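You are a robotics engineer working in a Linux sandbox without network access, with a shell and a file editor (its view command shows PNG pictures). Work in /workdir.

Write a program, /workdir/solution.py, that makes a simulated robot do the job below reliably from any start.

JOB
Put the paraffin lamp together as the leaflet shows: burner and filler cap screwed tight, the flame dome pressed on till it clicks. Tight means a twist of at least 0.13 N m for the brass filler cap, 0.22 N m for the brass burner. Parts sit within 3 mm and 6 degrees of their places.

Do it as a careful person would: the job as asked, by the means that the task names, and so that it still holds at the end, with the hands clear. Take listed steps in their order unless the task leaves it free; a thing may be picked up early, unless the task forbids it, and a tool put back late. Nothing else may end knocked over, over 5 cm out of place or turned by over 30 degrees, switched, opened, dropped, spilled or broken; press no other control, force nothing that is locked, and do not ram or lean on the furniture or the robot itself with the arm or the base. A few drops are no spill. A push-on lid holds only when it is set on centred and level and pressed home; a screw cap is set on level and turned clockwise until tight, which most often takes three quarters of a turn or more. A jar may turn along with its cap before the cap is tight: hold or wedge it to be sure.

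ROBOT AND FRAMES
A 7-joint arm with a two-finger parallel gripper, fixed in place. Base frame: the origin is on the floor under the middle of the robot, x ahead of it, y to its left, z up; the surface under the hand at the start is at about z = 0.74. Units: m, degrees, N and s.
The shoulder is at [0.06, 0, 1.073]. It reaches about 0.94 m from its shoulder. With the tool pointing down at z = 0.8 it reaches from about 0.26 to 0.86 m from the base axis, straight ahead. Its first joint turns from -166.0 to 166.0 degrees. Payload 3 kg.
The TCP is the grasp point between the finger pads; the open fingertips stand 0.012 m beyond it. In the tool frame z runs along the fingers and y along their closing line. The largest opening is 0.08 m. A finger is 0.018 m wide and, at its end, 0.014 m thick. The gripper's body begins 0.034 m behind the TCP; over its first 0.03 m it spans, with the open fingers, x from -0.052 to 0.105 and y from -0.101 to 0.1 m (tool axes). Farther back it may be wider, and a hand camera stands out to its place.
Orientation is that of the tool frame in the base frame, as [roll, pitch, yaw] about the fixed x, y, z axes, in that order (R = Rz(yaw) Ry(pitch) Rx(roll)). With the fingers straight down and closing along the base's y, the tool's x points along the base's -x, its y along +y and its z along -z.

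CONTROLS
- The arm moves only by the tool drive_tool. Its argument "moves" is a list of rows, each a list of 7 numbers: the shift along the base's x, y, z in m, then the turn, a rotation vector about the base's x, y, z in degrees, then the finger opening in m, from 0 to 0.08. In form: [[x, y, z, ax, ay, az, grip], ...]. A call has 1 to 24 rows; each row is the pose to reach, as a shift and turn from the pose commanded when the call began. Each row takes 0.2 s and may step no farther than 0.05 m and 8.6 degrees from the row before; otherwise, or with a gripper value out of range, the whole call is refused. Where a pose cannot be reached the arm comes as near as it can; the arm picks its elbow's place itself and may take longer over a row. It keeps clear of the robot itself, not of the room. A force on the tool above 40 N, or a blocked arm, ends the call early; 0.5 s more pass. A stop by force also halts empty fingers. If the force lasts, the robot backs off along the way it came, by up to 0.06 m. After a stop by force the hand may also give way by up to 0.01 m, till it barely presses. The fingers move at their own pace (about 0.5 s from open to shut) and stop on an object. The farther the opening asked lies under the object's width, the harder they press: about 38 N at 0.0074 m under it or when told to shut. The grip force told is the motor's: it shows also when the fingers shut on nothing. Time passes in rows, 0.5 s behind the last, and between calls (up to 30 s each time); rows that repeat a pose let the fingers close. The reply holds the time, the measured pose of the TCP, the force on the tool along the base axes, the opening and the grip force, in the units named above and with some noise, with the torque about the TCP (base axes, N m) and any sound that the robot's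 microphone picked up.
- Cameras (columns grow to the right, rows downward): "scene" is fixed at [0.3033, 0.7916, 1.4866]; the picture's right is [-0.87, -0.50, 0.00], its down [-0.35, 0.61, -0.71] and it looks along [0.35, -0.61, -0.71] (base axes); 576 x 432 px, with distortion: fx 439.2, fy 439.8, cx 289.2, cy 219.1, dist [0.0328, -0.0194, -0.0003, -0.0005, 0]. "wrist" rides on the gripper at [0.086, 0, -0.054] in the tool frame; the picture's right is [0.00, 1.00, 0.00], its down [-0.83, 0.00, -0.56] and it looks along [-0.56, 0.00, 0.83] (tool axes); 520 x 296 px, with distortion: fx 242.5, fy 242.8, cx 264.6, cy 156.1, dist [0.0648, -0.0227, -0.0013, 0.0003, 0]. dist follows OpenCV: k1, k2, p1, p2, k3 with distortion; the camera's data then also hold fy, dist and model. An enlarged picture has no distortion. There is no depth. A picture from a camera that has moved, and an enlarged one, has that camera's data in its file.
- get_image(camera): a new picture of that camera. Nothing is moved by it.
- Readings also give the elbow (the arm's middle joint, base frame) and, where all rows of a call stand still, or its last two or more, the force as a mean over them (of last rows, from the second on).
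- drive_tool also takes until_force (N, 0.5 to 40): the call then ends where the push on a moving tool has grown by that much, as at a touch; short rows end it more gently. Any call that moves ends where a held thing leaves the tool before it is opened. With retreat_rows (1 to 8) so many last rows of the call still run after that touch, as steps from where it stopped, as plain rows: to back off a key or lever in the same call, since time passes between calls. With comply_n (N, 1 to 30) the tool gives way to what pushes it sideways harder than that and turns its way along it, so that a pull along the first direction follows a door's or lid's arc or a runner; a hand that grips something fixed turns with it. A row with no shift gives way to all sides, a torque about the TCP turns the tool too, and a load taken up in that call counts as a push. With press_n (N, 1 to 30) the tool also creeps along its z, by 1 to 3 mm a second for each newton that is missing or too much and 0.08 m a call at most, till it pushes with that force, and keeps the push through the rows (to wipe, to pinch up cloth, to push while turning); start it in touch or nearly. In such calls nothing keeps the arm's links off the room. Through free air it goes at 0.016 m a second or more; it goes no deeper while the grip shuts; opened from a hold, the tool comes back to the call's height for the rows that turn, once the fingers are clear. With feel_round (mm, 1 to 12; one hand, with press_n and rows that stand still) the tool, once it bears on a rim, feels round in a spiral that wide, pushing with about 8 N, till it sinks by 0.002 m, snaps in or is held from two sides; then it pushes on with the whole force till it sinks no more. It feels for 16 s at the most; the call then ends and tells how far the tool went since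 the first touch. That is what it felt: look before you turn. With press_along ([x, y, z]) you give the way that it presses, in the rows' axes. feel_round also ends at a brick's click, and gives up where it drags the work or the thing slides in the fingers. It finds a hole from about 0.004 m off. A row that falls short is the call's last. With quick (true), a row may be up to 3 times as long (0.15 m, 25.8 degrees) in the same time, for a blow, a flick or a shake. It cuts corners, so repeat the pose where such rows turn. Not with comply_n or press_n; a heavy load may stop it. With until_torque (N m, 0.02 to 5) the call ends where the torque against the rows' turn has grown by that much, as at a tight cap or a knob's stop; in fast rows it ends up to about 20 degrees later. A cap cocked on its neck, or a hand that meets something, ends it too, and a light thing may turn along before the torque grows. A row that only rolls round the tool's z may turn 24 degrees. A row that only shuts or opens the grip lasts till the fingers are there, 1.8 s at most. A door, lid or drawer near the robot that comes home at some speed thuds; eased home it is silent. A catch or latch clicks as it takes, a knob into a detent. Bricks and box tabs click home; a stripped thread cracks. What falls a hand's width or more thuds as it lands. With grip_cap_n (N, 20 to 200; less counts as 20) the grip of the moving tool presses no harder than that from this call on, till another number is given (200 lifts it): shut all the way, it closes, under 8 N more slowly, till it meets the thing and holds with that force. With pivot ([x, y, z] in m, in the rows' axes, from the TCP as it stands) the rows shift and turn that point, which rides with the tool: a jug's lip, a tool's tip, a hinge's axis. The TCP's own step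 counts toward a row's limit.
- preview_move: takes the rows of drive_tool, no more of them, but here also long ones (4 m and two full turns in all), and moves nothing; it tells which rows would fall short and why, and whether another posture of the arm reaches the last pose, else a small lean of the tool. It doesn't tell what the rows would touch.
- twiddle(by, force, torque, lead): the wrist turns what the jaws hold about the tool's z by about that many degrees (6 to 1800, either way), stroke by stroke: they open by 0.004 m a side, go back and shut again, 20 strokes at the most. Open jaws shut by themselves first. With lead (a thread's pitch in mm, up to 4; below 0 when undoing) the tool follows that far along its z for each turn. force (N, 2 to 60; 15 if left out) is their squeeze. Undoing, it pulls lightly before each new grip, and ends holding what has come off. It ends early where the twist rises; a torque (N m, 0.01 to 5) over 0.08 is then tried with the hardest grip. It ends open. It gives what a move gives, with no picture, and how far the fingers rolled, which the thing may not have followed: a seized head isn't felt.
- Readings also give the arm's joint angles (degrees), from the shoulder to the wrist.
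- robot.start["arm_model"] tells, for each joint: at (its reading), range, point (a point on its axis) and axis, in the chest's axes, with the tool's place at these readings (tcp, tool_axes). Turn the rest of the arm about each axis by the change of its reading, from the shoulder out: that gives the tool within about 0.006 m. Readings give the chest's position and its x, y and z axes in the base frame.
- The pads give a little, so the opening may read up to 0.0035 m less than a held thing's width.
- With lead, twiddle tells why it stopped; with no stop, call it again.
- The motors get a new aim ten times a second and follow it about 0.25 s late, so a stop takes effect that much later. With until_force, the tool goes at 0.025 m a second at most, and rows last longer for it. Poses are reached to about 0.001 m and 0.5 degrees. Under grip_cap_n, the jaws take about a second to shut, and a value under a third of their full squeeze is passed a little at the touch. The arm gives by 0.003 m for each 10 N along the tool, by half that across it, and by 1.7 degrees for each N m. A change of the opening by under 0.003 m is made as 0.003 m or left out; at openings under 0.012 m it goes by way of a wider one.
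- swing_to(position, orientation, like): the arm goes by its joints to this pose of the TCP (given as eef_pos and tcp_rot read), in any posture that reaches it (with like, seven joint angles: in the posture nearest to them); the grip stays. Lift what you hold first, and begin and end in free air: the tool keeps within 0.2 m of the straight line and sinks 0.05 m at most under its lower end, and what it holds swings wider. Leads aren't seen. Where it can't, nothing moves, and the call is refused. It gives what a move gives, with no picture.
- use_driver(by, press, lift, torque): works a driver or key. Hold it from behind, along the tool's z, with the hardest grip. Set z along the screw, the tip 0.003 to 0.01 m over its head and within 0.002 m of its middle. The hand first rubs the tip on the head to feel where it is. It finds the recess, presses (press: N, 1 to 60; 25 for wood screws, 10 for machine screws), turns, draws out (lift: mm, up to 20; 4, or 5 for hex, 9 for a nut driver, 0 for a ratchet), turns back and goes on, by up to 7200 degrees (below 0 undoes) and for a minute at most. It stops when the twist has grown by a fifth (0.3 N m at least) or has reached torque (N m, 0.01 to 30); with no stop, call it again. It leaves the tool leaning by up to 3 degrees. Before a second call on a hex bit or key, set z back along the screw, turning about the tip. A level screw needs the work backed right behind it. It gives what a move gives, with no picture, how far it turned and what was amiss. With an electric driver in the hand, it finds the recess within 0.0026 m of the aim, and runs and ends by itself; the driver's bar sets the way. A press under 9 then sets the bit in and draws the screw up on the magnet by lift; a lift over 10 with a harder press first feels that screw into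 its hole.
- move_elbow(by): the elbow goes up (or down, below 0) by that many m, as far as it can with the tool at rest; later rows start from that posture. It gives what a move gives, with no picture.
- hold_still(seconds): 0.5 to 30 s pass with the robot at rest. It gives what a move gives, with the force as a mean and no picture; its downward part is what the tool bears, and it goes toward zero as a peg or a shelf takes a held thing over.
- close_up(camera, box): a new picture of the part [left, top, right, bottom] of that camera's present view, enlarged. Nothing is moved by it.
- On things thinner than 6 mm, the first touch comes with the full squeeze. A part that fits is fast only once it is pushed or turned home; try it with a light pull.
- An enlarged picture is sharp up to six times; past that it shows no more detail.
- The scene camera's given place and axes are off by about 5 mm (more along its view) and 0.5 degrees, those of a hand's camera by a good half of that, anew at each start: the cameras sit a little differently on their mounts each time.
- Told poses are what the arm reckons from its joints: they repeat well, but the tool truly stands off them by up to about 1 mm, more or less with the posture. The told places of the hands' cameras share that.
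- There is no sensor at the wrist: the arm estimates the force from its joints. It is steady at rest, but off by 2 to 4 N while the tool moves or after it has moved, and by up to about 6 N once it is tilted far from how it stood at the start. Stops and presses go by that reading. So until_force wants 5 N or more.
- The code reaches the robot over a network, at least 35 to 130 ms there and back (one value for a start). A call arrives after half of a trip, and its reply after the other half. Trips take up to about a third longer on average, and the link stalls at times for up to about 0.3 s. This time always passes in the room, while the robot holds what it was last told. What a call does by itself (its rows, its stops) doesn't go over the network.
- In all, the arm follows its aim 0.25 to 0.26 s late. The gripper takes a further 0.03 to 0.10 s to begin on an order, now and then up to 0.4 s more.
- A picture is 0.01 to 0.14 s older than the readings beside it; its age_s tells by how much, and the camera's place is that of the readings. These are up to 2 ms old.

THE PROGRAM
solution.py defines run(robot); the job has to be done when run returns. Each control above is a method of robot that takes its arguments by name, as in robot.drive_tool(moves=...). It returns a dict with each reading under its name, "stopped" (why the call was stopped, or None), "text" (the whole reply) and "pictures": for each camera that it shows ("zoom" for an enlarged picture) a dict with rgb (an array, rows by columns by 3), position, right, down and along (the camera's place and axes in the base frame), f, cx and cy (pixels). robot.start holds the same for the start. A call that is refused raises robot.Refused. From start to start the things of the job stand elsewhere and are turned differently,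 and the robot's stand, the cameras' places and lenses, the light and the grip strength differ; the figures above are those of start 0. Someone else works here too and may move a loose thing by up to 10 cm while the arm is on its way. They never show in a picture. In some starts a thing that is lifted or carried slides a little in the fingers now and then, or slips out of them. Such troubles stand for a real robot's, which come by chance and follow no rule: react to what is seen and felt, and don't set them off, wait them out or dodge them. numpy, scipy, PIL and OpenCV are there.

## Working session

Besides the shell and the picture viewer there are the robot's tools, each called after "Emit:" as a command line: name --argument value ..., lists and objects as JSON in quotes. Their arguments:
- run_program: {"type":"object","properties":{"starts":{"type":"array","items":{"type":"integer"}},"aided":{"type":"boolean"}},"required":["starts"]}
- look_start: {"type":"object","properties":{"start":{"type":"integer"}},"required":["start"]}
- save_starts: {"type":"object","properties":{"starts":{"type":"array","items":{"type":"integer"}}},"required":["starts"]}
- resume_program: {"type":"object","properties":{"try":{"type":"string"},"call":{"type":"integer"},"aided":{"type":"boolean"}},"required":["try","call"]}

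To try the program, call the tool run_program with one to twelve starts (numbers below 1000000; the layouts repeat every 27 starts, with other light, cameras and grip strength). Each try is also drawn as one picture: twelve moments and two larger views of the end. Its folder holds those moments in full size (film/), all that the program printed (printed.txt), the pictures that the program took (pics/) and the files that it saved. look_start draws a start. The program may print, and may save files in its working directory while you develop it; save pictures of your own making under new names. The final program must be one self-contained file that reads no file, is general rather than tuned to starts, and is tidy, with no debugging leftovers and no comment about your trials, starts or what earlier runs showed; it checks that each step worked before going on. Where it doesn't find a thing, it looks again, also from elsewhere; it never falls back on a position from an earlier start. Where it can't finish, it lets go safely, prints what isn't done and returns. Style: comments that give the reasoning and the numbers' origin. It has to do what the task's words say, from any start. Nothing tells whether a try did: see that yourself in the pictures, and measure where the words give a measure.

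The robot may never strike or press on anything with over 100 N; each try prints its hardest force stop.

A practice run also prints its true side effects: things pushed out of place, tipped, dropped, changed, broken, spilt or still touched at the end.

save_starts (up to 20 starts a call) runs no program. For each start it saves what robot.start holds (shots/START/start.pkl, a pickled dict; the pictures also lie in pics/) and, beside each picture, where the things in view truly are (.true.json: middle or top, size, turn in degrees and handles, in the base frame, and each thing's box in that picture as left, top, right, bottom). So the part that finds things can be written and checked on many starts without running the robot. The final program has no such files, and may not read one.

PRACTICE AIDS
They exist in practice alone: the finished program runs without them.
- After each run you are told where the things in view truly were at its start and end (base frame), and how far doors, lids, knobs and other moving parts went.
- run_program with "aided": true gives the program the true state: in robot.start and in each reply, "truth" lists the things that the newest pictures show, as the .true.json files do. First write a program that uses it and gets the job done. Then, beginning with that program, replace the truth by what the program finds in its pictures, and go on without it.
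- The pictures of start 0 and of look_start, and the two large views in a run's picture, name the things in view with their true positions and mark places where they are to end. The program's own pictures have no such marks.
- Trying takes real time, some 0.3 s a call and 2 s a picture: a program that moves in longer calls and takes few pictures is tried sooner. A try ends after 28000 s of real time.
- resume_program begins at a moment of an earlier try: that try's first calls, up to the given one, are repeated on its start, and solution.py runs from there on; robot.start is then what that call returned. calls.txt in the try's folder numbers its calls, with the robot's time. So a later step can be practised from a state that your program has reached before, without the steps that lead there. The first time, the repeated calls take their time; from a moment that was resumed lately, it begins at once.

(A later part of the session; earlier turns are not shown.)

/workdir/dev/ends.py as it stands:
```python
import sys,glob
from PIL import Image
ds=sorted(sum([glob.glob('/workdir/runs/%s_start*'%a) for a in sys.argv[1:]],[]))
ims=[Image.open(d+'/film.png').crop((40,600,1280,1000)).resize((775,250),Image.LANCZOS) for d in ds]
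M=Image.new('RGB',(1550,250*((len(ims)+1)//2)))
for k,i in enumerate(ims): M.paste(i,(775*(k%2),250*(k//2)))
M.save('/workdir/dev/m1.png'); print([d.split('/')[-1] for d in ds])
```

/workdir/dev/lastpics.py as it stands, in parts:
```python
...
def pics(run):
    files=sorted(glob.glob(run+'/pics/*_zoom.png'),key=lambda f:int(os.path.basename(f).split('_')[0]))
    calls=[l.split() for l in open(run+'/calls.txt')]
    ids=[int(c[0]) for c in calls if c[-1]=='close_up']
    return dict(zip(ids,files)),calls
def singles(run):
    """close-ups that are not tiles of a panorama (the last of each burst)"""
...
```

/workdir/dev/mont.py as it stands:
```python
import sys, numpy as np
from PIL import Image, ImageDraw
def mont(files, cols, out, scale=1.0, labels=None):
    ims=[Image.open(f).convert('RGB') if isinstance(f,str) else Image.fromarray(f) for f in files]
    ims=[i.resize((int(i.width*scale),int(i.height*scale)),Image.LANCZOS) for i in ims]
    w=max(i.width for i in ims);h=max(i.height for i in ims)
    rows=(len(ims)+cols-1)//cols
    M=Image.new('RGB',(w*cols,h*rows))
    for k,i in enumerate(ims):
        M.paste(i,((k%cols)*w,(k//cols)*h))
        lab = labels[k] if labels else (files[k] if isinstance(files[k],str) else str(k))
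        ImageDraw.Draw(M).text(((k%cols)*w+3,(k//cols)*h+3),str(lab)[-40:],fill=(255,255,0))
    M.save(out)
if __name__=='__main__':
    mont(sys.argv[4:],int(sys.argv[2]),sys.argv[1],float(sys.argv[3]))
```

View /workdir/runs/050_start130/film.png

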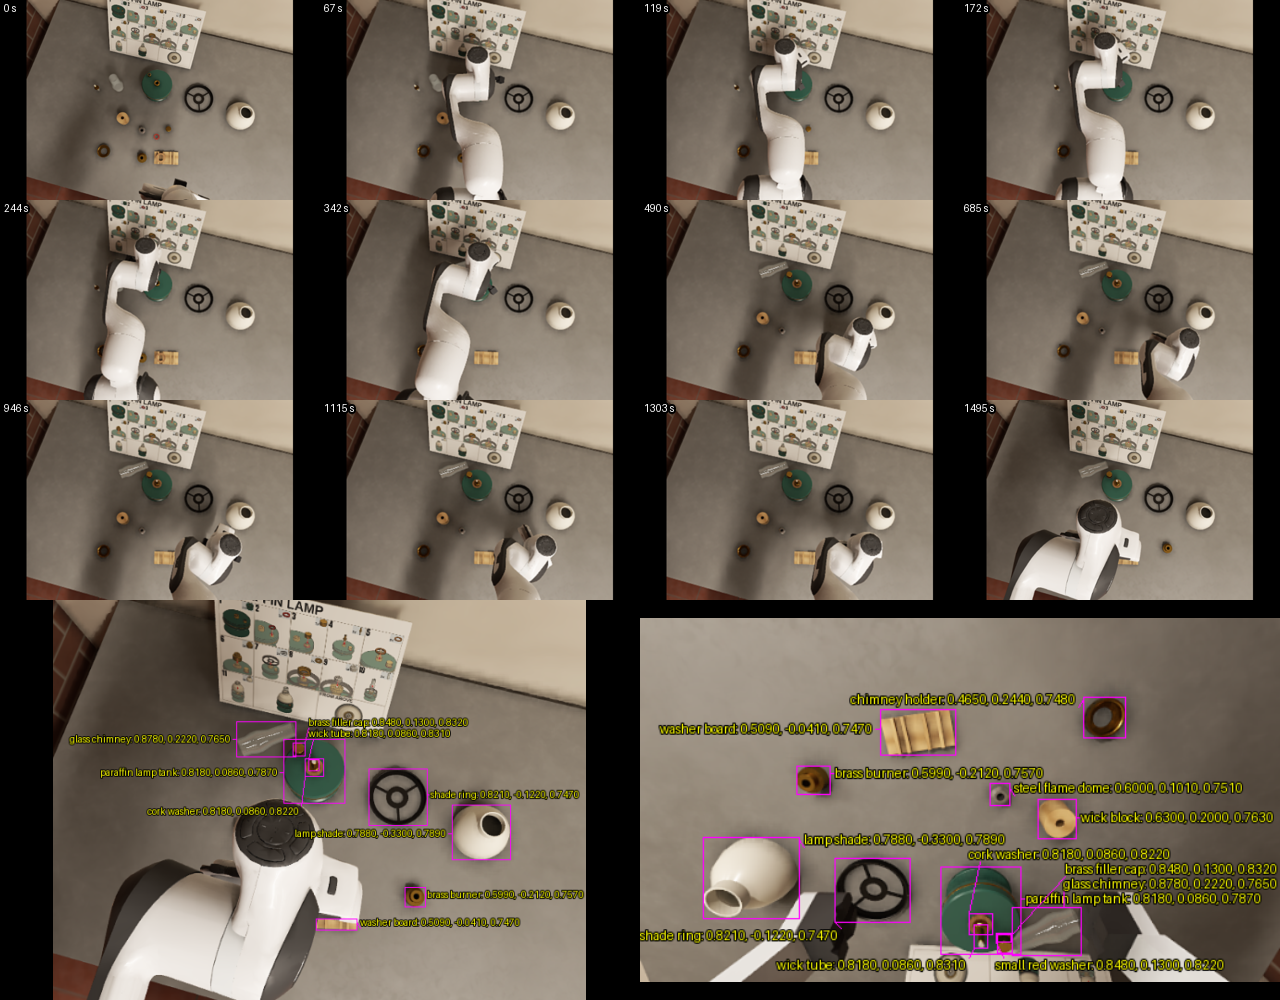

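```bash
cd /workdir; python dev/ends.py 050; stat -c '%y %n' runs/050_start*/film.png; ls runs/050_start130; awk '$0 ~ /./' runs/050_start130/calls.txt | sed -n '1,3p'; cat dev/lastpics.py
```

```text
['050_start124', '050_start125', '050_start126', '050_start127', '050_start128', '050_start129', '050_start130', '050_start131', '050_start132', '050_start133', '050_start134', '050_start135']
1970-01-01 00:00:00.000000000 +0000 runs/050_start124/film.png
1970-01-01 00:00:00.000000000 +0000 runs/050_start125/film.png
1970-01-01 00:00:00.000000000 +0000 runs/050_start126/film.png
1970-01-01 00:00:00.000000000 +0000 runs/050_start127/film.png
1970-01-01 00:00:00.000000000 +0000 runs/050_start128/film.png
1970-01-01 00:00:00.000000000 +0000 runs/050_start129/film.png
1970-01-01 00:00:00.000000000 +0000 runs/050_start130/film.png
1970-01-01 00:00:00.000000000 +0000 runs/050_start131/film.png
1970-01-01 00:00:00.000000000 +0000 runs/050_start132/film.png
1970-01-01 00:00:00.000000000 +0000 runs/050_start133/film.png
1970-01-01 00:00:00.000000000 +0000 runs/050_start134/film.png
1970-01-01 00:00:00.000000000 +0000 runs/050_start135/film.png
calls.txt
film
film.png
pics
printed.txt
solution.py
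1 2.1 s drive_tool
2 2.2 s close_up
3 2.2 s close_up
import sys,glob,os
sys.path.insert(0,'/workdir/dev')
from mont import mont
def pics(run):
    files=sorted(glob.glob(run+'/pics/*_zoom.png'),key=lambda f:int(os.path.basename(f).split('_')[0]))
    calls=[l.split() for l in open(run+'/calls.txt')]
    ids=[int(c[0]) for c in calls if c[-1]=='close_up']
    return dict(zip(ids,files)),calls
def singles(run):
    """close-ups that are not tiles of a panorama (the last of each burst)"""
    P,calls=pics(run); out=[]; burst=[]
    for c in calls+[['0','','','x']]:
        if c[-1]=='close_up': burst.append(int(c[0]))
        else:
            if 0<len(burst)<9: out.append(burst[-1])
            burst=[]
    return P,out
if __name__=='__main__':
    run=sys.argv[1]; lo,hi=int(sys.argv[2]),int(sys.argv[3]); P,S=singles(run); S=[s for s in S if lo<=s<=hi][-16:]
    mont([P[s] for s in S],4,'/workdir/dev/m1.png',0.75,['#%d'%s for s in S]); print(S)
```

View /workdir/dev/m1.png

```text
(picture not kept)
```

```bash
cd /workdir; cat src/e_plan.py src/f_job.py | head -420
```

```text
# ---------------------------------------------------------------------------------------------
# Planning

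class Planner:
    """Chooses stances and paths that the arm reaches and that keep it clear of the things."""

    def __init__(self, arm, kit):
        self.arm, self.kit, self.linkage = arm, kit, arm.linkage

    def gap(self, points, but=None):
        """Distance of the points from the nearest thing."""
        gap = np.full(points.shape[:-1], 1.0, np.float32)
        for part in self.kit.placed(but=self.arm.held):
            if part is not but:
                gap = np.minimum(gap, part.gap(points))
        return gap

    def rate(self, stances, opening, but=None, load=True):
        """For each stance: the least gap of hand, load and arm (-1 if out of reach), and a strain.

        The fingers may come near the table and the part `but`; load tells if the held part counts.
        """
        angles, joints, met = self.linkage.solve(stances)
        gaps = np.full(len(stances), -1.0)
        if met.any():
            R, p = attitude(stances[met]).transpose(0, 2, 1), stances[met, None, :3]
            fingers, body = ((box_skin(boxes) @ R + p).astype(np.float32)
                             for boxes in np.split(hand_boxes(opening), [4]))
            found = [self.gap(fingers, but), self.gap(body), body[..., 2] - TABLE]
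            if load and self.arm.held:
                found.append(self.gap(self.arm.in_hand.out(self.arm.held.shape.skin) @ R + p))
            # The forearm and the wrist, as balls of 0.07 m.
            elbow, wrist = joints[met, 3:4], joints[met, 5:6]
            flange = joints[met, 6:7] - 0.08 * R[:, 2:]
            forearm = elbow + np.linspace(0, 1, 7)[:, None] * (wrist - elbow)
            balls = np.concatenate([forearm, (wrist + flange) / 2, flange], 1)
            found += [self.gap(balls) - 0.07, balls[..., 2] - TABLE - 0.07]
            gaps[met] = np.concatenate(found, 1).min(1)
        # An elbow or wrist that is nearly straight, or a joint near its end, is less free.
        strain = [50 - angles[:, 3], 35 - angles[:, 5], 25 - self.linkage.spare(angles)]
        return gaps, np.maximum(0, strain).sum(0) / 17

    def hidden(self, stances, eye, marks, part):
        """For each stance: the share of the part's marks that other things hide from the eye."""
        sights = (stances[:, :3] + attitude(stances) @ eye)[:, None] - marks
        points = marks + np.linspace(0.1, 1, 16)[:, None, None, None] * sights
        return (self.gap(points, but=part) == 0).any(0).mean(1)

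    def yaws(self, place, step=10):
        """The yaws that the wrist's last joint allows there."""
        return self.linkage.polar(place)[0] + np.arange(-110, 201, step)

    def choose(self, stances, cost, opening, lift=0, but=None, least=2 * MM):
        """The cheapest stance that is clear, also when raised by lift, or None.

        Stances to which the hand is let down are rated 4 mm higher: it may end in touch.
        """
        gaps, strain = self.rate(raised(stances, min(lift, 4 * MM)), opening, but, load=not lift)
        cost = cost + strain + 4 * np.maximum(0, 1 - gaps / 0.02) ** 2
        cost += np.abs(stances[:, 3] - self.arm.aim[3]) / 600
        usable = np.flatnonzero(gaps > least)
        if len(usable) and lift:
            usable = usable[self.rate(raised(stances[usable], lift), opening)[0] > least]
        return stances[usable[cost[usable].argmin()]] if len(usable) else None

    def sweep(self, place, opening, part):
        """The widest range of yaws, high end first, through which the tool can roll there."""
        yaws = self.yaws(place, 5)[::-1]
        stances = np.c_[np.tile(place, (len(yaws), 1)), yaws, np.zeros((len(yaws), 2))]
        clear = self.rate(raised(stances, 4 * MM), opening, part)[0] > 3 * MM
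        runs = [yaws[list(run)] for free, run in
                itertools.groupby(range(len(yaws)), clear.__getitem__) if free]
        run = max(runs, key=len, default=[])
        if len(run) < 8:
            raise Trouble(f"the hand has no room to turn the {part.name}")
        return run[0], run[-1]

    def free_spot(self, near):
        """Bare table near that point, between the lamp's bearing and the middle of the reach."""
        bearing, radius = grid(self.linkage.polar(self.kit.tank.pose.p)[0] + span(30, 2),
                               np.arange(0.42, 0.67, 0.02)).T
        spots = self.linkage.place(bearing, radius, TABLE)
        crowding = np.maximum(0, 0.13 - self.gap(spots))  # room for the hand's half width
        return spots[np.argmin(10 * crowding + np.linalg.norm(spots - near, axis=1))]

    def route(self, goal):
        """A path to the goal: up, around the shoulder at the lowest clear height, and down."""
        start, opening = self.arm.aim, max(self.arm.grip, self.arm.opening)
        (a0, a1), (r0, r1) = self.linkage.polar(np.array([start, goal]))
        distance = np.linalg.norm(goal[:2] - start[:2])
        turning = abs(goal[3] - start[3]) + np.abs([start[4:], goal[4:]]).sum()
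        share = np.linspace(0, 1, 2 + int(distance / 0.025 + turning / 12))
        yaws = np.clip([start[3] - a0, goal[3] - a1], -100, 190) + [a0, a1]
        detour = np.array([start[3:], [yaws[0], 0, 0], [yaws[1], 0, 0], goal[3:]]).T
        lowest = min(start[2], goal[2])
        if distance > 0.15 and not self.arm.held:  # over the chimney, even if it has been moved
            lowest = max(lowest, TABLE + 0.18)
        best = None
        # Far out, a hand that is high or leaning is out of reach unless it is drawn in first.
        # Close in, it may have to be set upright for the turn, lest the wrist flip.
        extras = np.r_[np.arange(0, 0.33, 0.02), max(start[2], goal[2], lowest) - lowest]
        ways = grid(extras, [0, 0.04, 0.1, 0.2], [0, 0.3])
        for extra, inward, upright in sorted(ways, key=sum):
            path = start + share[:, None] * (goal - start)
            if upright:
                path[:, 3:] = np.transpose([np.interp(3 * share, range(4), a) for a in detour])
            radius = r0 + share * (r1 - r0)
            radius -= np.clip(radius - 0.4, 0, inward) * np.minimum(1, 3 * np.sin(np.pi * share))
            path[:, :3] = self.linkage.place(a0 + share * (a1 - a0), radius,
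                                             np.maximum(path[:, 2], lowest + extra))
            gap = self.rate(path, opening)[0].min()
            if best is None or gap > best[0] + MM:
                best = gap, path
            if gap > 0.022:
                break
        if best[0] < 2 * MM:
            raise Trouble("there is no clear way for the arm")
        return np.vstack([best[1], goal])

# ---------------------------------------------------------------------------------------------
# The job

LEVEL = np.zeros(3)  # no yaw and no lean
HOVER = 0.025        # a part is carried this far over what it is to be put on


class Job:
    def __init__(self, robot):
        self.robot = robot
        self.kit = Kit()
        self.arm = Arm(robot)
        self.eyes = Eyes(robot, self.arm)
        self.finder = Finder(self.kit, self.arm.linkage)
        self.planner = Planner(self.arm, self.kit)
        self.seen = None  # the held part's pose in the tool frame, as a free fit gives it
        # The work lies around the point at which the scene camera looks.
        scene = Eyes.told(self.eyes.lenses["scene"])
        self.bearing = self.arm.linkage.polar(
            scene.p + scene.axis * (TABLE - scene.p[2]) / scene.axis[2])[0]

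    # Looking

    def travel(self, goal):
        self.arm.unwind()
        if not self.arm.follow(self.planner.route(goal)):
            raise Trouble(f"the arm was stopped on its way ({self.arm.reply['stopped']})")
        self.arm.trim()
        self.arm.lift_elbow()

    def rise(self, bearing, radius=0.45):
        """Goes to where the hand is clear of everything and its camera overlooks the table."""
        self.travel(np.r_[self.arm.linkage.place(bearing, radius, TABLE + 0.42), bearing, 0, 12])

    def survey(self):
        """Finds all things from above, or checks that they are still where they were."""
        kit, finder = self.kit, self.finder
        missing = [part for part in kit.all if part is kit.tank or not part.on_lamp]
        views = []
        for again, (radius, offsets) in enumerate(((0.45, (-30, 0, 30)), (0.58, (-42, -14, 14, 42)),
                                                   (0.36, (-60, -20, 20, 60)))):
            nearer_end = self.arm.linkage.polar(self.arm.tool.p)[0] > self.bearing
            for offset in sorted(offsets, reverse=nearer_end):
                self.rise(self.bearing + offset, radius)
                views.append(self.eyes.panorama())
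            latest = views[-len(offsets):]
            within = 2.0 if again else 0.2  # things are moved by 0.1 m at most, but they may roll
            # A fallen part comes last: it is told by the edges that nothing else explains.
            for part in sorted(missing, key=lambda part: part.fell):
                if part is kit.tank:
                    found = finder.find_lamp(latest, within)
                elif part is kit.leaflet:
                    found = kit.tank.pose and finder.find(part, [self.eyes.take("scene")], within)
                else:
                    found = not part.fell and finder.find(part, latest, within)
                    if not found and (part.fell or again and kit.tank.pose and part in kit.order):
                        # In the end even a faint lead is worth a close look.
                        enough = 0.3 if again + part.fell > 1 else finder.FAIR
                        found = finder.find(part, latest, within, True, enough)
                        part.fell = part.fell or found
                if found or part in (kit.block, kit.board) or part is kit.leaflet and part.pose:
                    missing.remove(part)
            if not missing:
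                break
        for part in missing:
            if part is not kit.leaflet and part.pose is None:
                raise Trouble(f"the {part.name} was not found")
        return views

    def viewpoint(self, part, target, distance, bearing=0, tilt=0, slant=(0, 0)):
        """Brings the wrist camera to look at the target, as near as can be to the way asked.

        bearing is the hand's yaw from the arm's, tilt its lean, slant the target's angle off the
        middle of the picture.
        """
        wanted = self.arm.linkage.polar(target)[0] + bearing
        yaw, lean, extra = grid(self.planner.yaws(target, 20), [-30, -20, -10, 0, 10, 20],
                                [0, 0.02, 0.05, 0.1, 0.16]).T
        stances = np.c_[np.zeros((len(yaw), 3)), yaw, 0 * yaw, lean]
        sight = self.eyes.mount.out(turn([*slant, 0])[:, 2] * (distance + extra[:, None]))
        stances[:, :3] = target - np.einsum("nij,nj->ni", attitude(stances), sight)
        hidden = self.planner.hidden(stances, self.eyes.mount.p, part.marks, part)
        cost = abs(yaw - wanted) / 40 + abs(lean + tilt) / 15 + extra / 0.04 + 4 * hidden
        stance = self.planner.choose(stances, cost, OPEN, least=0.012)
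        if stance is None:
            raise Trouble(f"the camera cannot be brought to look at the {part.name}")
        self.travel(stance)

    def calibrate(self):
        """Looks at the tank's two necks from all sides to find how the wrist camera sits."""
        tank, necks = self.kit.tank, [self.kit.neck, self.kit.filler]
        views = []
        for bearing, tilt, distance, slant in (
                (0, -20, 0.25, (0, 0)), (-90, 0, 0.15, (0, 20)), (-90, 0, 0.125, (-16, 0)),
                (0, 20, 0.15, (0, 0)), (90, 0, 0.15, (0, 20)), (90, 0, 0.125, (-16, 0)),
                (180, 0, 0.15, (0, 0))):
            self.viewpoint(necks[0], necks[0].middle, distance, bearing, tilt, slant)
            views.append(self.eyes.zoom(tank.pose.out(Shape.ring(0.07, 0.08, 12)[0]), 0.012))
            views += [self.eyes.zoom(neck.skin, 0.016) for neck in necks]
        share = self.eyes.calibrate([tank, *necks], views)
        dbg('calibrated %.2f' % share, mm(self.eyes.mount.p - self.eyes.told_mount.p), Rotation.from_matrix((self.eyes.told_mount.inverse() * self.eyes.mount).R).as_rotvec(degrees=True) * 10, mm(tank.pose.p), mm(necks[0].pose.p), mm(necks[1].pose.p), tru(tank))
        if share < 0.7:
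            self.eyes.mount = self.eyes.told_mount
            raise Trouble("the pictures of the tank do not agree")

    def locate(self, part):
        """Takes a close look at the part from two sides."""
        views = []
        middle = 20 + 60 * (len(part.missed) % 3)  # other sides after a look that failed
        nearer = 1 if self.arm.aim[3] > self.arm.linkage.polar(part.middle)[0] + middle else -1
        for side in (nearer, -nearer):
            self.viewpoint(part, part.middle, 0.17 + part.shape.reach, middle + 45 * side)
            views.append(self.eyes.zoom(part.skin, 0.025 + 0.4 * part.shape.reach * part.fell))
        if not self.finder.study(part, views):
            part.missed.append(part.middle)
            part.fell = part.fell or len(part.missed) > 1
            raise Trouble(f"the {part.name} is not where it was")

    def measure(self, part, within, steady=False):
        """Measures the place of a part whose height and tilt are known; gives the picture.

        One slanting picture mixes up height and distance. If the part should have been steady,
        a small change along the line of sight is put down mostly to its height, which the two
        close views give half as well as its place.
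        """
        view = self.eyes.zoom(part.skin, within + 3 * MM)
        level, others = [within, within, 0, 0, 0, 0], self.kit.placed(but=part)
        if len(view.outline(part.shape, part.pose, others)[0]) < 40:  # a neighbour hides it
            dbg('hidden', part.name)
            return view
        pose, share = fit(part.shape, part.pose, Pose(part.middle), [view], level, level, others)
        change, sight = pose.p - part.pose.p, part.middle - view.camera.p
        if steady and np.linalg.norm(change) < 1.5 * MM:
            weighed = sight * [1, 1, 0.25]
            pose.p -= sight * (weighed @ change) / (weighed @ sight)
        dbg('measure', part.name, mm(pose.p), 'moved', mm(change), 'share %.2f' % share, tru(part))
        # Half of the black ring's edges are black on black, and those of glass are faint.
        if share < (0.33 if part in (self.kit.ring, self.kit.chimney) else 0.45):
            raise Trouble(f"the {part.name} is not where it was")
        part.pose = pose
        return view

    # Holding

    @staticmethod
    def holds(part, pose, yaws, leans, low):
        """Stances that put the pads on the part in that pose, from that far over its foot on."""
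        yaw, lean, side = grid(yaws, leans, sorted({-part.side, part.side})).T
        stances = np.c_[np.zeros((len(yaw), 3)), yaw, 0 * yaw, lean]
        R = attitude(stances)
        extent = lambda way: PAD * np.abs(way @ R[..., ::2]).sum(1)  # of a pad, from its middle
        pads = pose.p + pose.axis * (low + extent(pose.axis))[:, None]
        pads += R[..., 1] * side[:, None]
        ground = pose.out(part.shape.skin)[:, 2].min()
        pads[:, 2] = np.maximum(pads[:, 2], ground + 0.4 * MM + extent(UP))
        stances[:, :3] = pads - R @ PAD_MIDDLE
        return stances

    def crosswise(self, pose, turned=0):
        """The yaws at which the closing line is square to a tilted axis, or turned from there."""
        allowed = self.planner.yaws(pose.p)
        yaws = np.degrees(np.arctan2(pose.axis[1], pose.axis[0])) + turned + span(540, 180)
        return yaws[(yaws > allowed[0] - 25) & (yaws < allowed[-1] + 25)]

    def grasps(self, part):
        """Stances in which the part can be gripped by its usual band, and their costs."""
        pose = part.pose
        yaws = self.crosswise(pose) if 4 < pose.tilt < 172 else self.planner.yaws(pose.p)
        leans = [0, 4, -4, 8, -8, 13, -13, 19, 25, 32, 40]
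        if pose.tilt > 45:
            leans += [-19, -24] + [50, 60, 70] * (part is self.kit.shade)  # clear of its belly
        elif part is self.kit.shade:  # the chimney will pass through it, beside the hand
            leans = [60]
        stances = self.holds(part, pose, yaws, leans, part.low)
        if pose.tilt > 45:
            # To stand it up, the hand can lean far only to the side that lifts its camera.
            axis = DOWN @ (pose.axis @ attitude(stances)).T
            needed = np.degrees(np.arctan2(-axis[0], axis[2]))
            return stances, np.abs(needed - 20) / 10 + 8 * (needed < -35)
        # The same lean has to reach over the lamp, even if the part slides down by 20 mm.
        over = Pose(self.kit.tank.pose.p + UP * (part.entry + HOVER + 0.02))
        later = self.planner.yaws(over.p)
        gaps, strain = self.planner.rate(self.holds(part, over, later, leans, part.low), OPEN, part)
        strain = np.where(gaps > 0, strain, 6).reshape(len(later), -1).min(0)
        per_lean = 1 / 4 if part.shape.height < 0.01 else 1 / 12  # a leaning pad misses a thin part
        return stances, np.abs(stances[:, 5]) * per_lean + np.tile(strain, len(yaws))

    def grips(self, part):
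        """Ways to grip the part, the best first: stances, costs, width to span, width to pinch."""
        shape, pose = part.shape, part.pose
        widest = part.width if pose.tilt < 4 or part.side else 2 * shape.radius
        usual = self.grasps(part)
        yield *usual, widest + 0.014, part.width
        yield *usual, widest + 0.007, part.width
        if abs(pose.tilt - 90) < 30 and not part.side:
            # Where it lies hemmed in, any grip will do to bring it out: along it, or by its ends.
            lows = np.arange(-4 * MM, shape.height - 0.012, 3 * MM)
            for low in sorted(lows, key=lambda low: abs(low + PAD - shape.height / 2)):
                stances = self.holds(part, pose, self.crosswise(pose), [0, 8, -8], low)
                yield (stances, np.abs(stances[:, 5]) / 8,
                       shape.width(low - 4 * MM, low + 2 * PAD + 4 * MM) + 0.007,
                       shape.width(low + 2 * MM, low + 2 * PAD - 2 * MM))
            ends = np.ptp(shape.skin @ (unit(pose.axis * [1, 1, 0]) @ pose.R))
            stances = self.holds(part, pose, self.crosswise(pose, 90), [0, 8, -8], shape.height / 2)
            yield stances, np.abs(stances[:, 5]) / 8, ends + 0.005, shape.height

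    def pick(self, part):
        """Lifts the part and finds how it sits in the fingers; False if the hand has no room."""
        arm, upright = self.arm, part.pose.tilt < 4
        if upright:
            part.pose = Pose(part.pose.p)
        clear = np.ptp(part.skin[:, 2]) - part.low * upright + 0.008
        for stances, cost, opening, width in self.grips(part):
            cost = cost + 8 * self.planner.hidden(stances, self.eyes.mount.p, part.marks, part)
            for yaw in part.tried:  # what went wrong then may have had to do with the way in
                cost += 0.5 * (abs(stances[:, 3] - yaw) < 25)
            opening = min(opening, OPEN)
            stance = self.planner.choose(stances, cost, opening, clear + 0.032, but=part)
            if stance is not None and width < opening - 4 * MM:
                break
        else:
            return False
        dbg('grasp', part.name, mm(stance), 'opening %.0f width %.0f' % (opening * 1000, width * 1000))
        part.tried.append(stance[3])
        offset = stance - np.r_[part.pose.p, LEVEL]
        self.travel(raised(stance, clear + 0.032))
        self.measure(part, 4 * MM, steady=True)
        stance = offset + np.r_[part.pose.p, LEVEL]
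        arm.grip = opening
        arm.go(raised(stance, clear), 0.015)
        arm.trim()
        if not arm.feel(raised(stance, 4 * MM), 5 * MM, 8):
            raise Trouble(f"the fingers met something over the {part.name}")
        if part.low < MM and upright:
            # A washer is too thin to trust the pictures for its height: the tips feel for it.
            # Beside the narrow rails of the board they find no ground, and go back up.
            touched = not arm.feel(raised(stance, -3 * MM), 0.7 * MM, 5)
            dbg('touch', touched, mm(arm.stance - stance))
            if arm.stance[2] > stance[2] + 3 * MM:
                raise Trouble(f"the fingers did not come down beside the {part.name}")
            stance[2] = (arm.stance if touched else stance)[2] + 0.3 * MM
            arm.go(stance)
        elif not arm.feel(stance):
            arm.go(raised(arm.aim, 0.5 * MM))
        if upright:
            self.measure(part, MM, steady=True)
        arm.fingers(width - part.squeeze)
        dbg('gripped', arm.opening * 1000, arm.reply['gripper_force'], mm(arm.stance - stance))
        if upright:  # the pads shift it as they close, the wide ring by several millimetres
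            view = self.measure(part, 8 * MM)
        else:  # the pads may have turned it
            view = self.eyes.zoom(part.skin, 5 * MM)
            part.pose = self.finder.judge(part, part.pose, [view], 3 * MM, (12, 12, 0))[1]
        arm.held, arm.in_hand, stood = part, view.tool.inverse() * part.pose, part.pose.p[2]
        self.seen = self.fit_held(view, arm.in_hand)[0]
        dbg('in hand', mm(arm.in_hand.p), 'seen', mm(self.seen.p - arm.in_hand.p), swing(arm.in_hand.axis, self.seen.axis))
        if not arm.go(raised(arm.aim, 0.03), 0.012):
            raise Trouble(f"the {part.name} could not be lifted ({arm.reply['stopped']})")
        arm.trim()
        arm.heard.clear()
        part.worked, part.fast, part.fell, part.missed = 0, False, not upright, []
        gripped = arm.in_hand
        self.check_held()
        if arm.in_hand.p[2] > gripped.p[2] + PAD:  # by half a pad: little of it is still held
            arm.feel(raised(arm.aim, max(-0.03, stood - part.pose.p[2] - MM)))
            self.let_go(0.06)
            raise Trouble(f"the {part.name} slid down in the fingers")
        return True

    def fit_held(self, view, guess, shift=0.0, twist=0.0, free=1.0):
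        """Flat pads let a part slide along them and turn about the closing line, little else."""
        part = self.arm.held
        pose, share = fit(part.shape, view.tool * guess, view.tool * Pose(PAD_MIDDLE), [view],
                          free * np.array([2 * MM, 0.5 * MM, 2 * MM, 1, 3, 0]),
                          [shift, 0, shift, 0, twist, 0], self.kit.placed(but=part))
        return view.tool.inverse() * pose, share

    def check_held(self):
        """Looks at the part in the fingers and takes note if it has slid; tells if it has."""
        arm, part = self.arm, self.arm.held
        view = self.eyes.zoom(part.skin, 8 * MM)
        unmoved = self.fit_held(view, self.seen, free=0)[1]
        fits = [self.fit_held(view, self.seen, shift * MM, twist)
                for shift, twist in ((0, 0), (3, 5), (10, 20))]
        # A long slide goes the way the part's weight pulls, and bares more of its outline.
        fits += [self.fit_held(view, Pose(-arm.tool.R[2] * way) * self.seen, 3 * MM, 3)
                 for way in np.arange(6, 31, 6) * MM]
        seen, share = max(fits, key=lambda result: result[1])
        change = seen * self.seen.inverse()
        dbg('held', part.name, mm(seen.p - self.seen.p), swing(self.seen.axis, seen.axis), 'share %.2f was %.2f' % (share, unmoved), 'o %.1f' % (arm.opening * 1000), mm(part.middle[:2]), '%.1f' % (part.pose.p[2] * 1000), tru(part))
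        if share < 0.45:
            raise Trouble(f"the {part.name} is no longer seen in the fingers")
        # Other fits are often nearly as good, so only a clearly better one counts.
        if share < unmoved + 0.15:
            return False
        dbg('SLID')
        self.seen, arm.in_hand = seen, change * arm.in_hand
        part.pose = arm.tool * arm.in_hand
        return True
```

```bash
cd /workdir; cat src/e_plan.py src/f_job.py | tail -n +421
```

```text
    def upright(self, foot, yaws):
        """Stances that hold the part upright with its foot at that point."""
        stances = np.zeros((len(yaws), 6))
        stances[:, 3], stances[:, 4:] = yaws, swing(DOWN @ self.arm.in_hand.axis, UP)[:2]
        stances[:, :3] = foot - attitude(stances) @ self.arm.in_hand.p
        return stances

    def let_go(self, lift):
        arm = self.arm
        arm.held = arm.in_hand = None
        arm.fingers(arm.opening + 7 * MM)
        arm.go(raised(arm.aim, lift), 0.015)
        arm.trim()
        arm.fingers(OPEN)

    def set_down(self):
        """Stands the held part on the table, as nearly upright as the hand can lean."""
        arm, part = self.arm, self.arm.held
        spot = self.planner.free_spot(part.middle)
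        level = self.upright(spot, [0])[0, 4:]
        leans = np.vstack([grid([0], span(85, 5)), level])
        stances = np.array([np.r_[spot, yaw, lean]
                            for yaw in self.planner.yaws(spot, 30) for lean in leans])
        R = attitude(stances)
        stances[:, :2] -= (R @ arm.in_hand.out(part.shape.middle))[:, :2]
        depth = -(R[:, 2] @ arm.in_hand.out(part.shape.skin).T).min(1)
        body = -(R[:, 2] @ box_skin(hand_boxes(OPEN)[4:]).T).min(1)
        fall = np.maximum(0, body + 3 * MM - depth)  # a hand that leans far meets the table first
        stances[:, 2] += depth + fall
        # It tips onto its foot if its middle is well over it. If it was upside down, it can only
        # be laid on its side this time.
        tilt = np.degrees(np.arccos(np.clip(R[:, 2] @ arm.in_hand.axis, -1, 1)))
        topples = (tilt > 0.6 * part.shape.tipping) | (fall > 0.02)
        cost = fall / 0.008 + tilt / 20 + 6 * topples + 12 * (tilt > 92)
        stance = self.planner.choose(stances, cost, arm.opening + 7 * MM, 0.04)
        if stance is None:
            raise Trouble(f"there is no room to set the {part.name} down")
        dbg('set down', part.name, mm(stance))
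        self.travel(raised(stance, 0.04))
        if arm.feel(raised(stance, 6 * MM), 4 * MM, 8):
            arm.feel(raised(stance, -2 * MM))
        part.fell = part.fell or part.pose.tilt > 4
        dbg('released', 'tilt %.1f' % part.pose.tilt, 'over %.1f' % ((part.skin[:, 2].min() - TABLE) * 1000), tru(part))
        part.pose = Pose(part.pose.p - UP * (part.skin[:, 2].min() - TABLE), part.pose.R)
        self.let_go(0.06)

    def set_aside(self, other, part):
        """Takes the other part out of the way of one that the hand cannot get at."""
        other.on_lamp = False
        self.locate(other)
        if not self.pick(other):
            raise Trouble(f"the hand has no room to grip the {part.name}")
        part.fell = True  # it may have rested on the other one
        self.set_down()

    def make_room(self, part):
        """Sets aside the loose part that is nearest, if it is within half the hand's width."""
        loose = [other for other in self.kit.to_do() if other is not part]
        gaps = [other.gap(part.skin).min() for other in loose]
        if min(gaps, default=1) > 0.1:
            raise Trouble(f"the hand has no room to grip the {part.name}")
        self.set_aside(loose[np.argmin(gaps)], part)

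    def free_hand(self):
        """After a trouble: sets down what is still held and lifts the open hand clear."""
        arm, part = self.arm, self.arm.held
        if part:
            try:
                self.check_held()
            except Trouble:
                part.fell = True
                if arm.opening < arm.grip + 2 * MM:  # nothing keeps the fingers apart
                    self.let_go(0.06)
                    return part.drop()
            lamp = max(other.skin[:, 2].max() for other in self.kit.placed() if other.on_lamp)
            if np.linalg.norm((part.middle - self.kit.tank.middle)[:2]) < 0.08:
                arm.go(raised(arm.aim, max(0, lamp + 0.02 - part.skin[:, 2].min())), 0.006)
            return self.set_down()
        self.let_go(0.06 if arm.stance[2] < TABLE + 0.3 else 0)

    # Fitting

    def place(self, part):
        """Lowers the held part onto its seat and lets go."""
        arm, kit = self.arm, self.kit
        base, depth = kit.base[part], part.entry - part.seat
        # The wick tube would meet the palm before the cork washer is down; it falls the last bit.
        end = 4 * MM if part is kit.cork else part.proud - MM
        stances = self.upright(kit.seat_of(part) + UP * end, self.planner.yaws(base.pose.p))
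        mid_wrist = np.abs(stances[:, 3] - arm.linkage.polar(base.pose.p)[0] - 45)
        stance = self.planner.choose(stances, mid_wrist / 300, arm.opening + 7 * MM, depth + HOVER)
        if stance is None:
            raise Trouble(f"the hand has no room to put the {part.name} on")
        over = lambda height: self.upright(kit.seat_of(part) + UP * height, stance[3:4])[0]
        self.travel(over(depth + HOVER))
        self.check_held()
        self.measure(base, 6 * MM)
        # Each fit is looked at once more just before it is entered.
        for height in (depth + 4 * MM, 16 * MM)[:1 + (depth > 0.035)]:
            for _ in range(3):
                if not arm.feel(over(height), 5 * MM, 8):
                    raise Trouble(f"the {part.name} met something on its way down")
                arm.trim()
                if not self.check_held():
                    break
        dbg('over', mm(arm.stance - arm.aim), tru(part), tru(base))
        short = lambda: arm.stance[2] - over(max(end, part.proud))[2] > 2 * MM
        if not arm.feel(over(end), 1.5 * MM) and short():
            dbg('short', mm(arm.stance - over(0)), arm.reply['force'], tru(part))
            self.check_held()  # it may be down already, having slid in the fingers
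        if short():
            arm.feel_round(8)
            if short():
                part.fell = True  # it may have been taken the wrong way up
                raise Trouble(f"the {part.name} did not go down")
        dbg('down', mm(arm.stance - over(0)), arm.reply['force'], tru(part))
        part.pose = Pose(kit.seat_of(part) + UP * part.proud)
        self.let_go(max(part.entry - part.seat, part.shape.height) - part.low + 0.02)

    def hover(self, part, opening):
        """Brings the fingers over a part on its neck; gives the stance that presses it home."""
        over = self.kit.seat_of(part) + UP * (part.shape.height + TIP + 0.02)
        yaws = self.planner.yaws(over)
        stances = np.c_[np.tile(over, (len(yaws), 1)), yaws, np.zeros((len(yaws), 2))]
        # If it is askew, one finger is to meet its high side.
        cost = 10 * abs(attitude(stances)[..., 0] @ part.pose.axis)
        stance = self.planner.choose(stances, cost, opening)
        if stance is None:
            raise Trouble(f"the hand has no room to press the {part.name}")
        self.arm.fingers(opening)
        self.travel(stance)
        return raised(stance, -0.02)

    def push_down(self, part):
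        """A washer that hangs on its neck goes down under the fingertips, one on each side."""
        home = self.hover(part, 2 * part.shape.start[:, 0].min() + 2.5 * MM)
        self.arm.feel(raised(home, MM), 1.5 * MM, 10)
        dbg('pushed', mm(self.arm.stance - home), self.arm.reply['force'], tru(part))
        part.pose = Pose(self.kit.seat_of(part))
        self.let_go(0.055)

    def straddle(self, part, width, low):
        """Lowers the open fingers beside the part, their tips that low over its foot.

        Gives the yaws between which they can turn there, the high one first.
        """
        arm, opening = self.arm, width + 8 * MM
        place = np.r_[part.pose.p[:2], self.kit.seat_of(part)[2] + low + TIP]
        start, end = self.planner.sweep(place, opening + 6 * MM, part)
        dbg('sweep', start, end)
        at = lambda height: np.r_[part.pose.p + UP * (height + TIP), start, 0, 0]
        self.travel(at(part.shape.height + 0.03))
        self.measure(part, 3 * MM, steady=True)
        arm.grip = opening
        arm.go(at(part.shape.height + 6 * MM), 0.01)
        if not arm.feel(at(low), 3 * MM, 8):
            raise Trouble(f"the fingers met something beside the {part.name}")
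        return start, end

    def screw(self, part):
        """Runs the part down its thread, which takes three turns, and tightens it."""
        arm, kit = self.arm, self.kit
        seat = kit.seat_of(part)[2]
        # At first it rests on the start of the thread; later the pictures tell to 1 mm.
        left = np.clip(part.pose.p[2] - seat + MM, 0, part.proud) if part.worked else part.proud
        part.pose = Pose(part.pose.p)
        low = part.low + 3 * MM  # tips that brush the burner's shoulder would wind it back
        start, end = self.straddle(part, part.width, low)
        part.worked += 1
        angle = left / part.proud * 1080 + 60
        count = int(angle / (start - end)) + 1
        for done in np.arange(count) / count:
            part.pose = Pose(np.r_[part.pose.p[:2], seat + left * (1 - done)])
            # A light grip slips at the end of the thread before it can drag the tank along.
            self.regrip(part, low, end + angle / count, part.width - 4 * MM)
            arm.press(5, [arm.aim] * 3 + list(arm.rolls(end)))
            dbg('stroke', angle / count, mm(arm.stance - arm.aim), arm.reply['force'], arm.reply['gripper_force'], tru(part), tru(self.kit.tank))
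            arm.fingers(part.width + 8 * MM)
        part.pose = Pose(np.r_[part.pose.p[:2], seat])
        checkpoint(self, 'down ' + part.name)
        width, low = 2 * part.shape.radius, 6 * MM
        if width > part.width + MM:  # the burner's wide body gives more leverage than its neck
            arm.go(raised(arm.aim, 0.02), 0.01)
            start, end = self.straddle(part, width, low)
        for _ in range(3):
            self.regrip(part, low, min(start, end + 40), width - 0.01)
            part.fast = self.tighten(1.25 * (0.13 if part is kit.cap else 0.22))
            dbg('tightened', part.fast, tru(part), tru(self.kit.tank))
            arm.fingers(width + 8 * MM)
            dbg('opened', tru(part), tru(self.kit.tank))
            if part.fast:
                break
        self.let_go(0.055)

    def regrip(self, part, low, yaw, opening):
        """Winds the open fingers back to that yaw and shuts them on the part."""
        arm = self.arm
        arm.go(np.r_[part.pose.p + UP * (low + TIP), arm.aim[3], 0, 0], 0.01)
        arm.send(arm.rolls(yaw))
        arm.fingers(opening)

    def tighten(self, torque):
        """Turns on with the hardest grip until the pads slip; tells if that twist was felt.

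        The arm only estimates the twist, so the turn goes on after it is felt. With a friction of
        0.4, even a 22 N grip passes 0.22 N m to the cap and 0.37 N m to the burner before it slips.
        """
        arm = self.arm
        end = arm.aim[3] - 30
        arm.send([raised(arm.aim, -2.5 * MM)])  # 8 N on the tank, lest it turn along
        pressed = arm.aim
        dbg('pressed', arm.reply['force'], arm.reply['moment'][2], arm.reply['gripper_force'])
        felt = "torque" in str(arm.send(arm.rolls(end, 3), until_torque=torque)["stopped"])
        dbg('felt', arm.reply['stopped'], arm.stance[3] - pressed[3], arm.reply['force'], arm.reply['moment'][2], tru(self.kit.cap), tru(self.kit.burner), tru(self.kit.tank))
        turned = np.arange(arm.aim[3], max(arm.aim[3] - 22, end - 5), -3)
        arm.send([np.r_[pressed[:3], yaw, pressed[4:]] for yaw in turned])
        dbg('slipped', mm(arm.stance - pressed), arm.reply['force'], arm.reply['moment'][2])
        return felt

    def click(self, part):
        """Presses the dome home with the shut fingers. A push fit takes 25 N at the most."""
        arm = self.arm
        clicked = lambda: any("snap" in sound or "click" in sound for sound in arm.heard)
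        home = self.hover(part, 0)
        part.worked += 1
        for force in (28, 35):
            if not clicked():
                arm.go(raised(home, 5 * MM), 0.01)
                # The arm gives by 0.3 mm for each newton, so the rows lead on well under the top.
                arm.send([raised(home, z) for z in np.linspace(4, -14, 19) * MM], until_force=force)
                dbg('pressed', mm(arm.stance - home), arm.reply['force'])
        self.let_go(0.04)
        if not clicked():
            self.locate(part)
        part.fast = clicked() or self.kit.off_seat(part, part.pose)[1] < 0.8 * MM

    def fit_part(self, part):
        """One round for a part: looks where it is and does what comes next. Tells if it is done."""
        kit = self.kit
        # What has fallen between the ring's spokes is hard to see, and cannot be gripped there.
        covers = kit.covers(part)
        unseen = covers and part.fell and len(part.missed) > 1
        if not unseen:
            self.locate(part)
        beside, over = kit.off_seat(part, part.pose)
        sunk = covers and part.skin[:, 2].min() < kit.ring.pose.p[2] - 2 * MM
        if unseen or sunk and beside < kit.ring.shape.radius:
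            self.set_aside(covers[0], part)
            return False
        hangs = part in (kit.red, kit.cork) and beside < 4 * MM and over < 0.016
        if hangs and not kit.sits(part, part.pose):
            self.push_down(part)
            self.locate(part)
        due = part is kit.to_do()[0]
        if not (due and kit.sits(part, part.pose)):
            upright = part.pose.tilt < 4
            if not self.pick(part):
                self.make_room(part)
            elif upright and due:
                self.place(part)
            else:
                self.set_down()
                return not due  # what had to come off goes back on first
            return False
        kit.drag_lamp(part)
        # The pictures give its height to about 1 mm; a second try leaves more to the feel.
        if part.proud and not (part.fast and over < (1.2 if part.worked < 2 else 2.5) * MM):
            self.click(part) if part is kit.dome else self.screw(part)
            return False
        part.pose = Pose(np.r_[part.pose.p[:2], kit.seat_of(part)[2]])
        part.on_lamp, part.fell = True, False
        return True

    def persist(self, step, *args):
        """Repeats a step until it is done; after a trouble, frees the hand and looks anew."""
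        lost = False
        for _ in range(20):
            try:
                if lost:
                    self.free_hand()
                    self.survey()
                    lost = False
                if step(*args) is not False:
                    return
            except (Trouble, self.robot.Refused) as trouble:
                print(f"Looking again: {trouble}.")
                lost = True
        raise Trouble("it went wrong too often")

    def assemble(self):
        kit = self.kit
        if not restore(self):
            views = self.survey()
            self.persist(self.calibrate)
            for view in views:  # the same pictures tell more now that the camera's place is known
                view.camera = view.tool * self.eyes.mount
            for part in kit.order + [kit.block, kit.board]:
                self.finder.find(part, views, 0.2)
            self.finder.usual = self.finder.clutter(views[:3])
        for _ in range(2 * len(kit.order)):  # some parts may have to be fitted more than once
            checkpoint(self, kit.to_do()[0].name)
            self.persist(self.fit_part, kit.to_do()[0])
            if not kit.to_do():
                return
        raise Trouble("parts had to come off too often")


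def run(robot):
    job = Job(robot)
    try:
        job.assemble()
        print("The lamp is put together.")
    except Exception as trouble:  # whatever it was, the hand has to let go safely
        left = ", ".join(part.name for part in job.kit.to_do())
        print(f"Stopped: {trouble}. Not done: {left}.")
    try:
        job.free_hand()
        job.rise(job.bearing)
    except (Trouble, robot.Refused) as trouble:
        print(f"The hand could not be parked: {trouble}.")
```

```bash
cd /workdir; ls runs/050_start130/film; python - <<'EOF'
import sys; sys.path.insert(0,'dev')
from lastpics import *
P,S=singles('runs/050_start130'); _,calls=pics('runs/050_start130')
T={int(c[0]):c[1] for c in calls}
print([(s,T[s]) for s in S if s<520])
import itertools
out=[]
for k,g in itertools.groupby(calls[:520],key=lambda c:c[-1]):
    g=list(g)
    if k=='close_up' and len(g)>=9: out.append((g[0][0],g[-1][0],g[0][1]))
print(out)
EOF
python dev/lastpics.py runs/050_start130 260 480
```

```text
00_0s.png
01_67s.png
02_119s.png
03_172s.png
04_244s.png
05_342s.png
06_490s.png
07_685s.png
08_946s.png
09_1115s.png
10_1303s.png
11_1495s.png
[(41, '47.2'), (46, '51.8'), (52, '53.9'), (57, '58.4'), (64, '64.6'), (69, '67.3'), (74, '71.2'), (77, '86.3'), (81, '92.5'), (84, '96.8'), (90, '104.5'), (93, '105.7'), (96, '107.5'), (101, '113.5'), (104, '115.5'), (111, '125.8'), (115, '130.1'), (123, '143.8'), (126, '147.9'), (129, '151.8'), (132, '156.0'), (135, '158.7'), (139, '164.0'), (142, '165.3'), (145, '167.1'), (150, '172.2'), (153, '174.3'), (160, '183.5'), (163, '187.7'), (167, '196.3'), (202, '261.9'), (205, '266.0'), (208, '269.3'), (211, '273.6'), (214, '276.2'), (219, '282.1'), (222, '283.5'), (225, '285.2'), (230, '290.1'), (233, '292.3'), (236, '295.4'), (243, '305.9'),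 (246, '310.2'), (249, '314.4'), (252, '319.9'), (255, '325.0'), (261, '332.5'), (264, '334.0'), (267, '335.8'), (273, '342.3'), (276, '344.5'), (279, '347.9'), (286, '357.1'), (289, '361.4'), (292, '365.6'), (295, '369.9'), (299, '374.1'), (302, '378.3'), (436, '464.0'), (439, '468.3'), (443, '472.4'), (448, '477.7'), (451, '479.1'), (455, '481.6'), (499, '525.2'), (504, '532.1'), (507, '536.6'), (510, '540.9')]
[('2', '11', '2.2'), ('13', '25', '5.4'), ('27', '36', '8.7'), ('307', '316', '392.1'), ('318', '327', '395.2'), ('329', '341', '398.3'), ('343', '352', '404.4'), ('354', '363', '407.8'), ('365', '374', '411.3'), ('376', '385', '414.8'), ('387', '396', '432.4'), ('398', '408', '435.6'), ('411', '420', '440.3'), ('423', '432', '445.0'), ('463', '473', '497.9'), ('475', '484', '501.1'), ('486', '496', '504.2')]
[267, 273, 276, 279, 286, 289, 292, 295, 299, 302, 436, 439, 443, 448, 451, 455]
```

View /workdir/dev/m1.png

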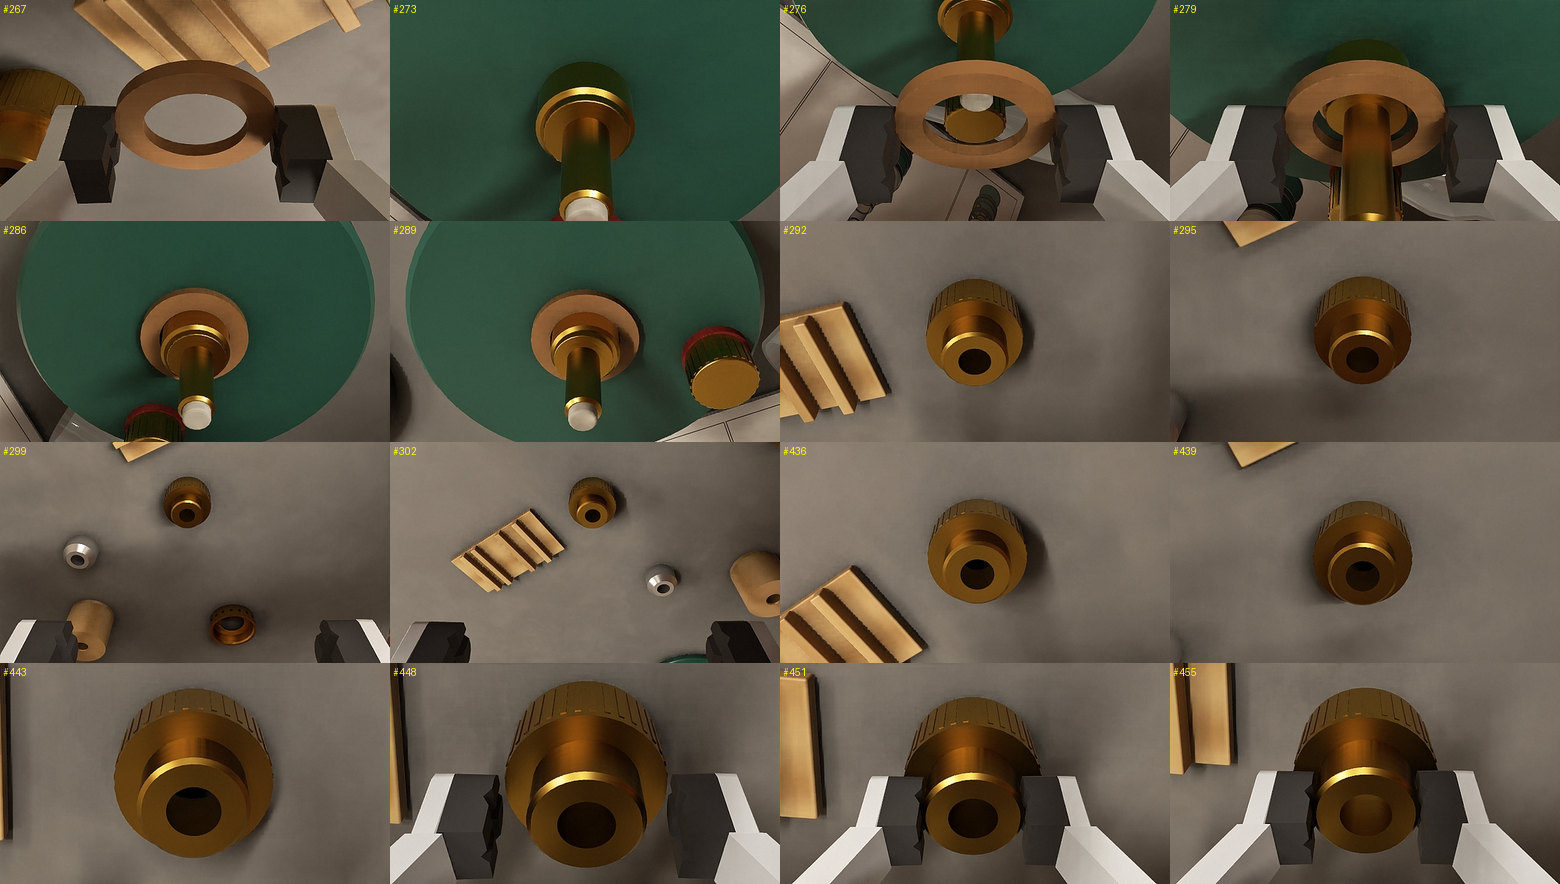

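Emit:
save_starts --starts '[130]'

```text
shots/130: start.pkl, pics/000_scene.true.json, pics/000_wrist.true.json
```

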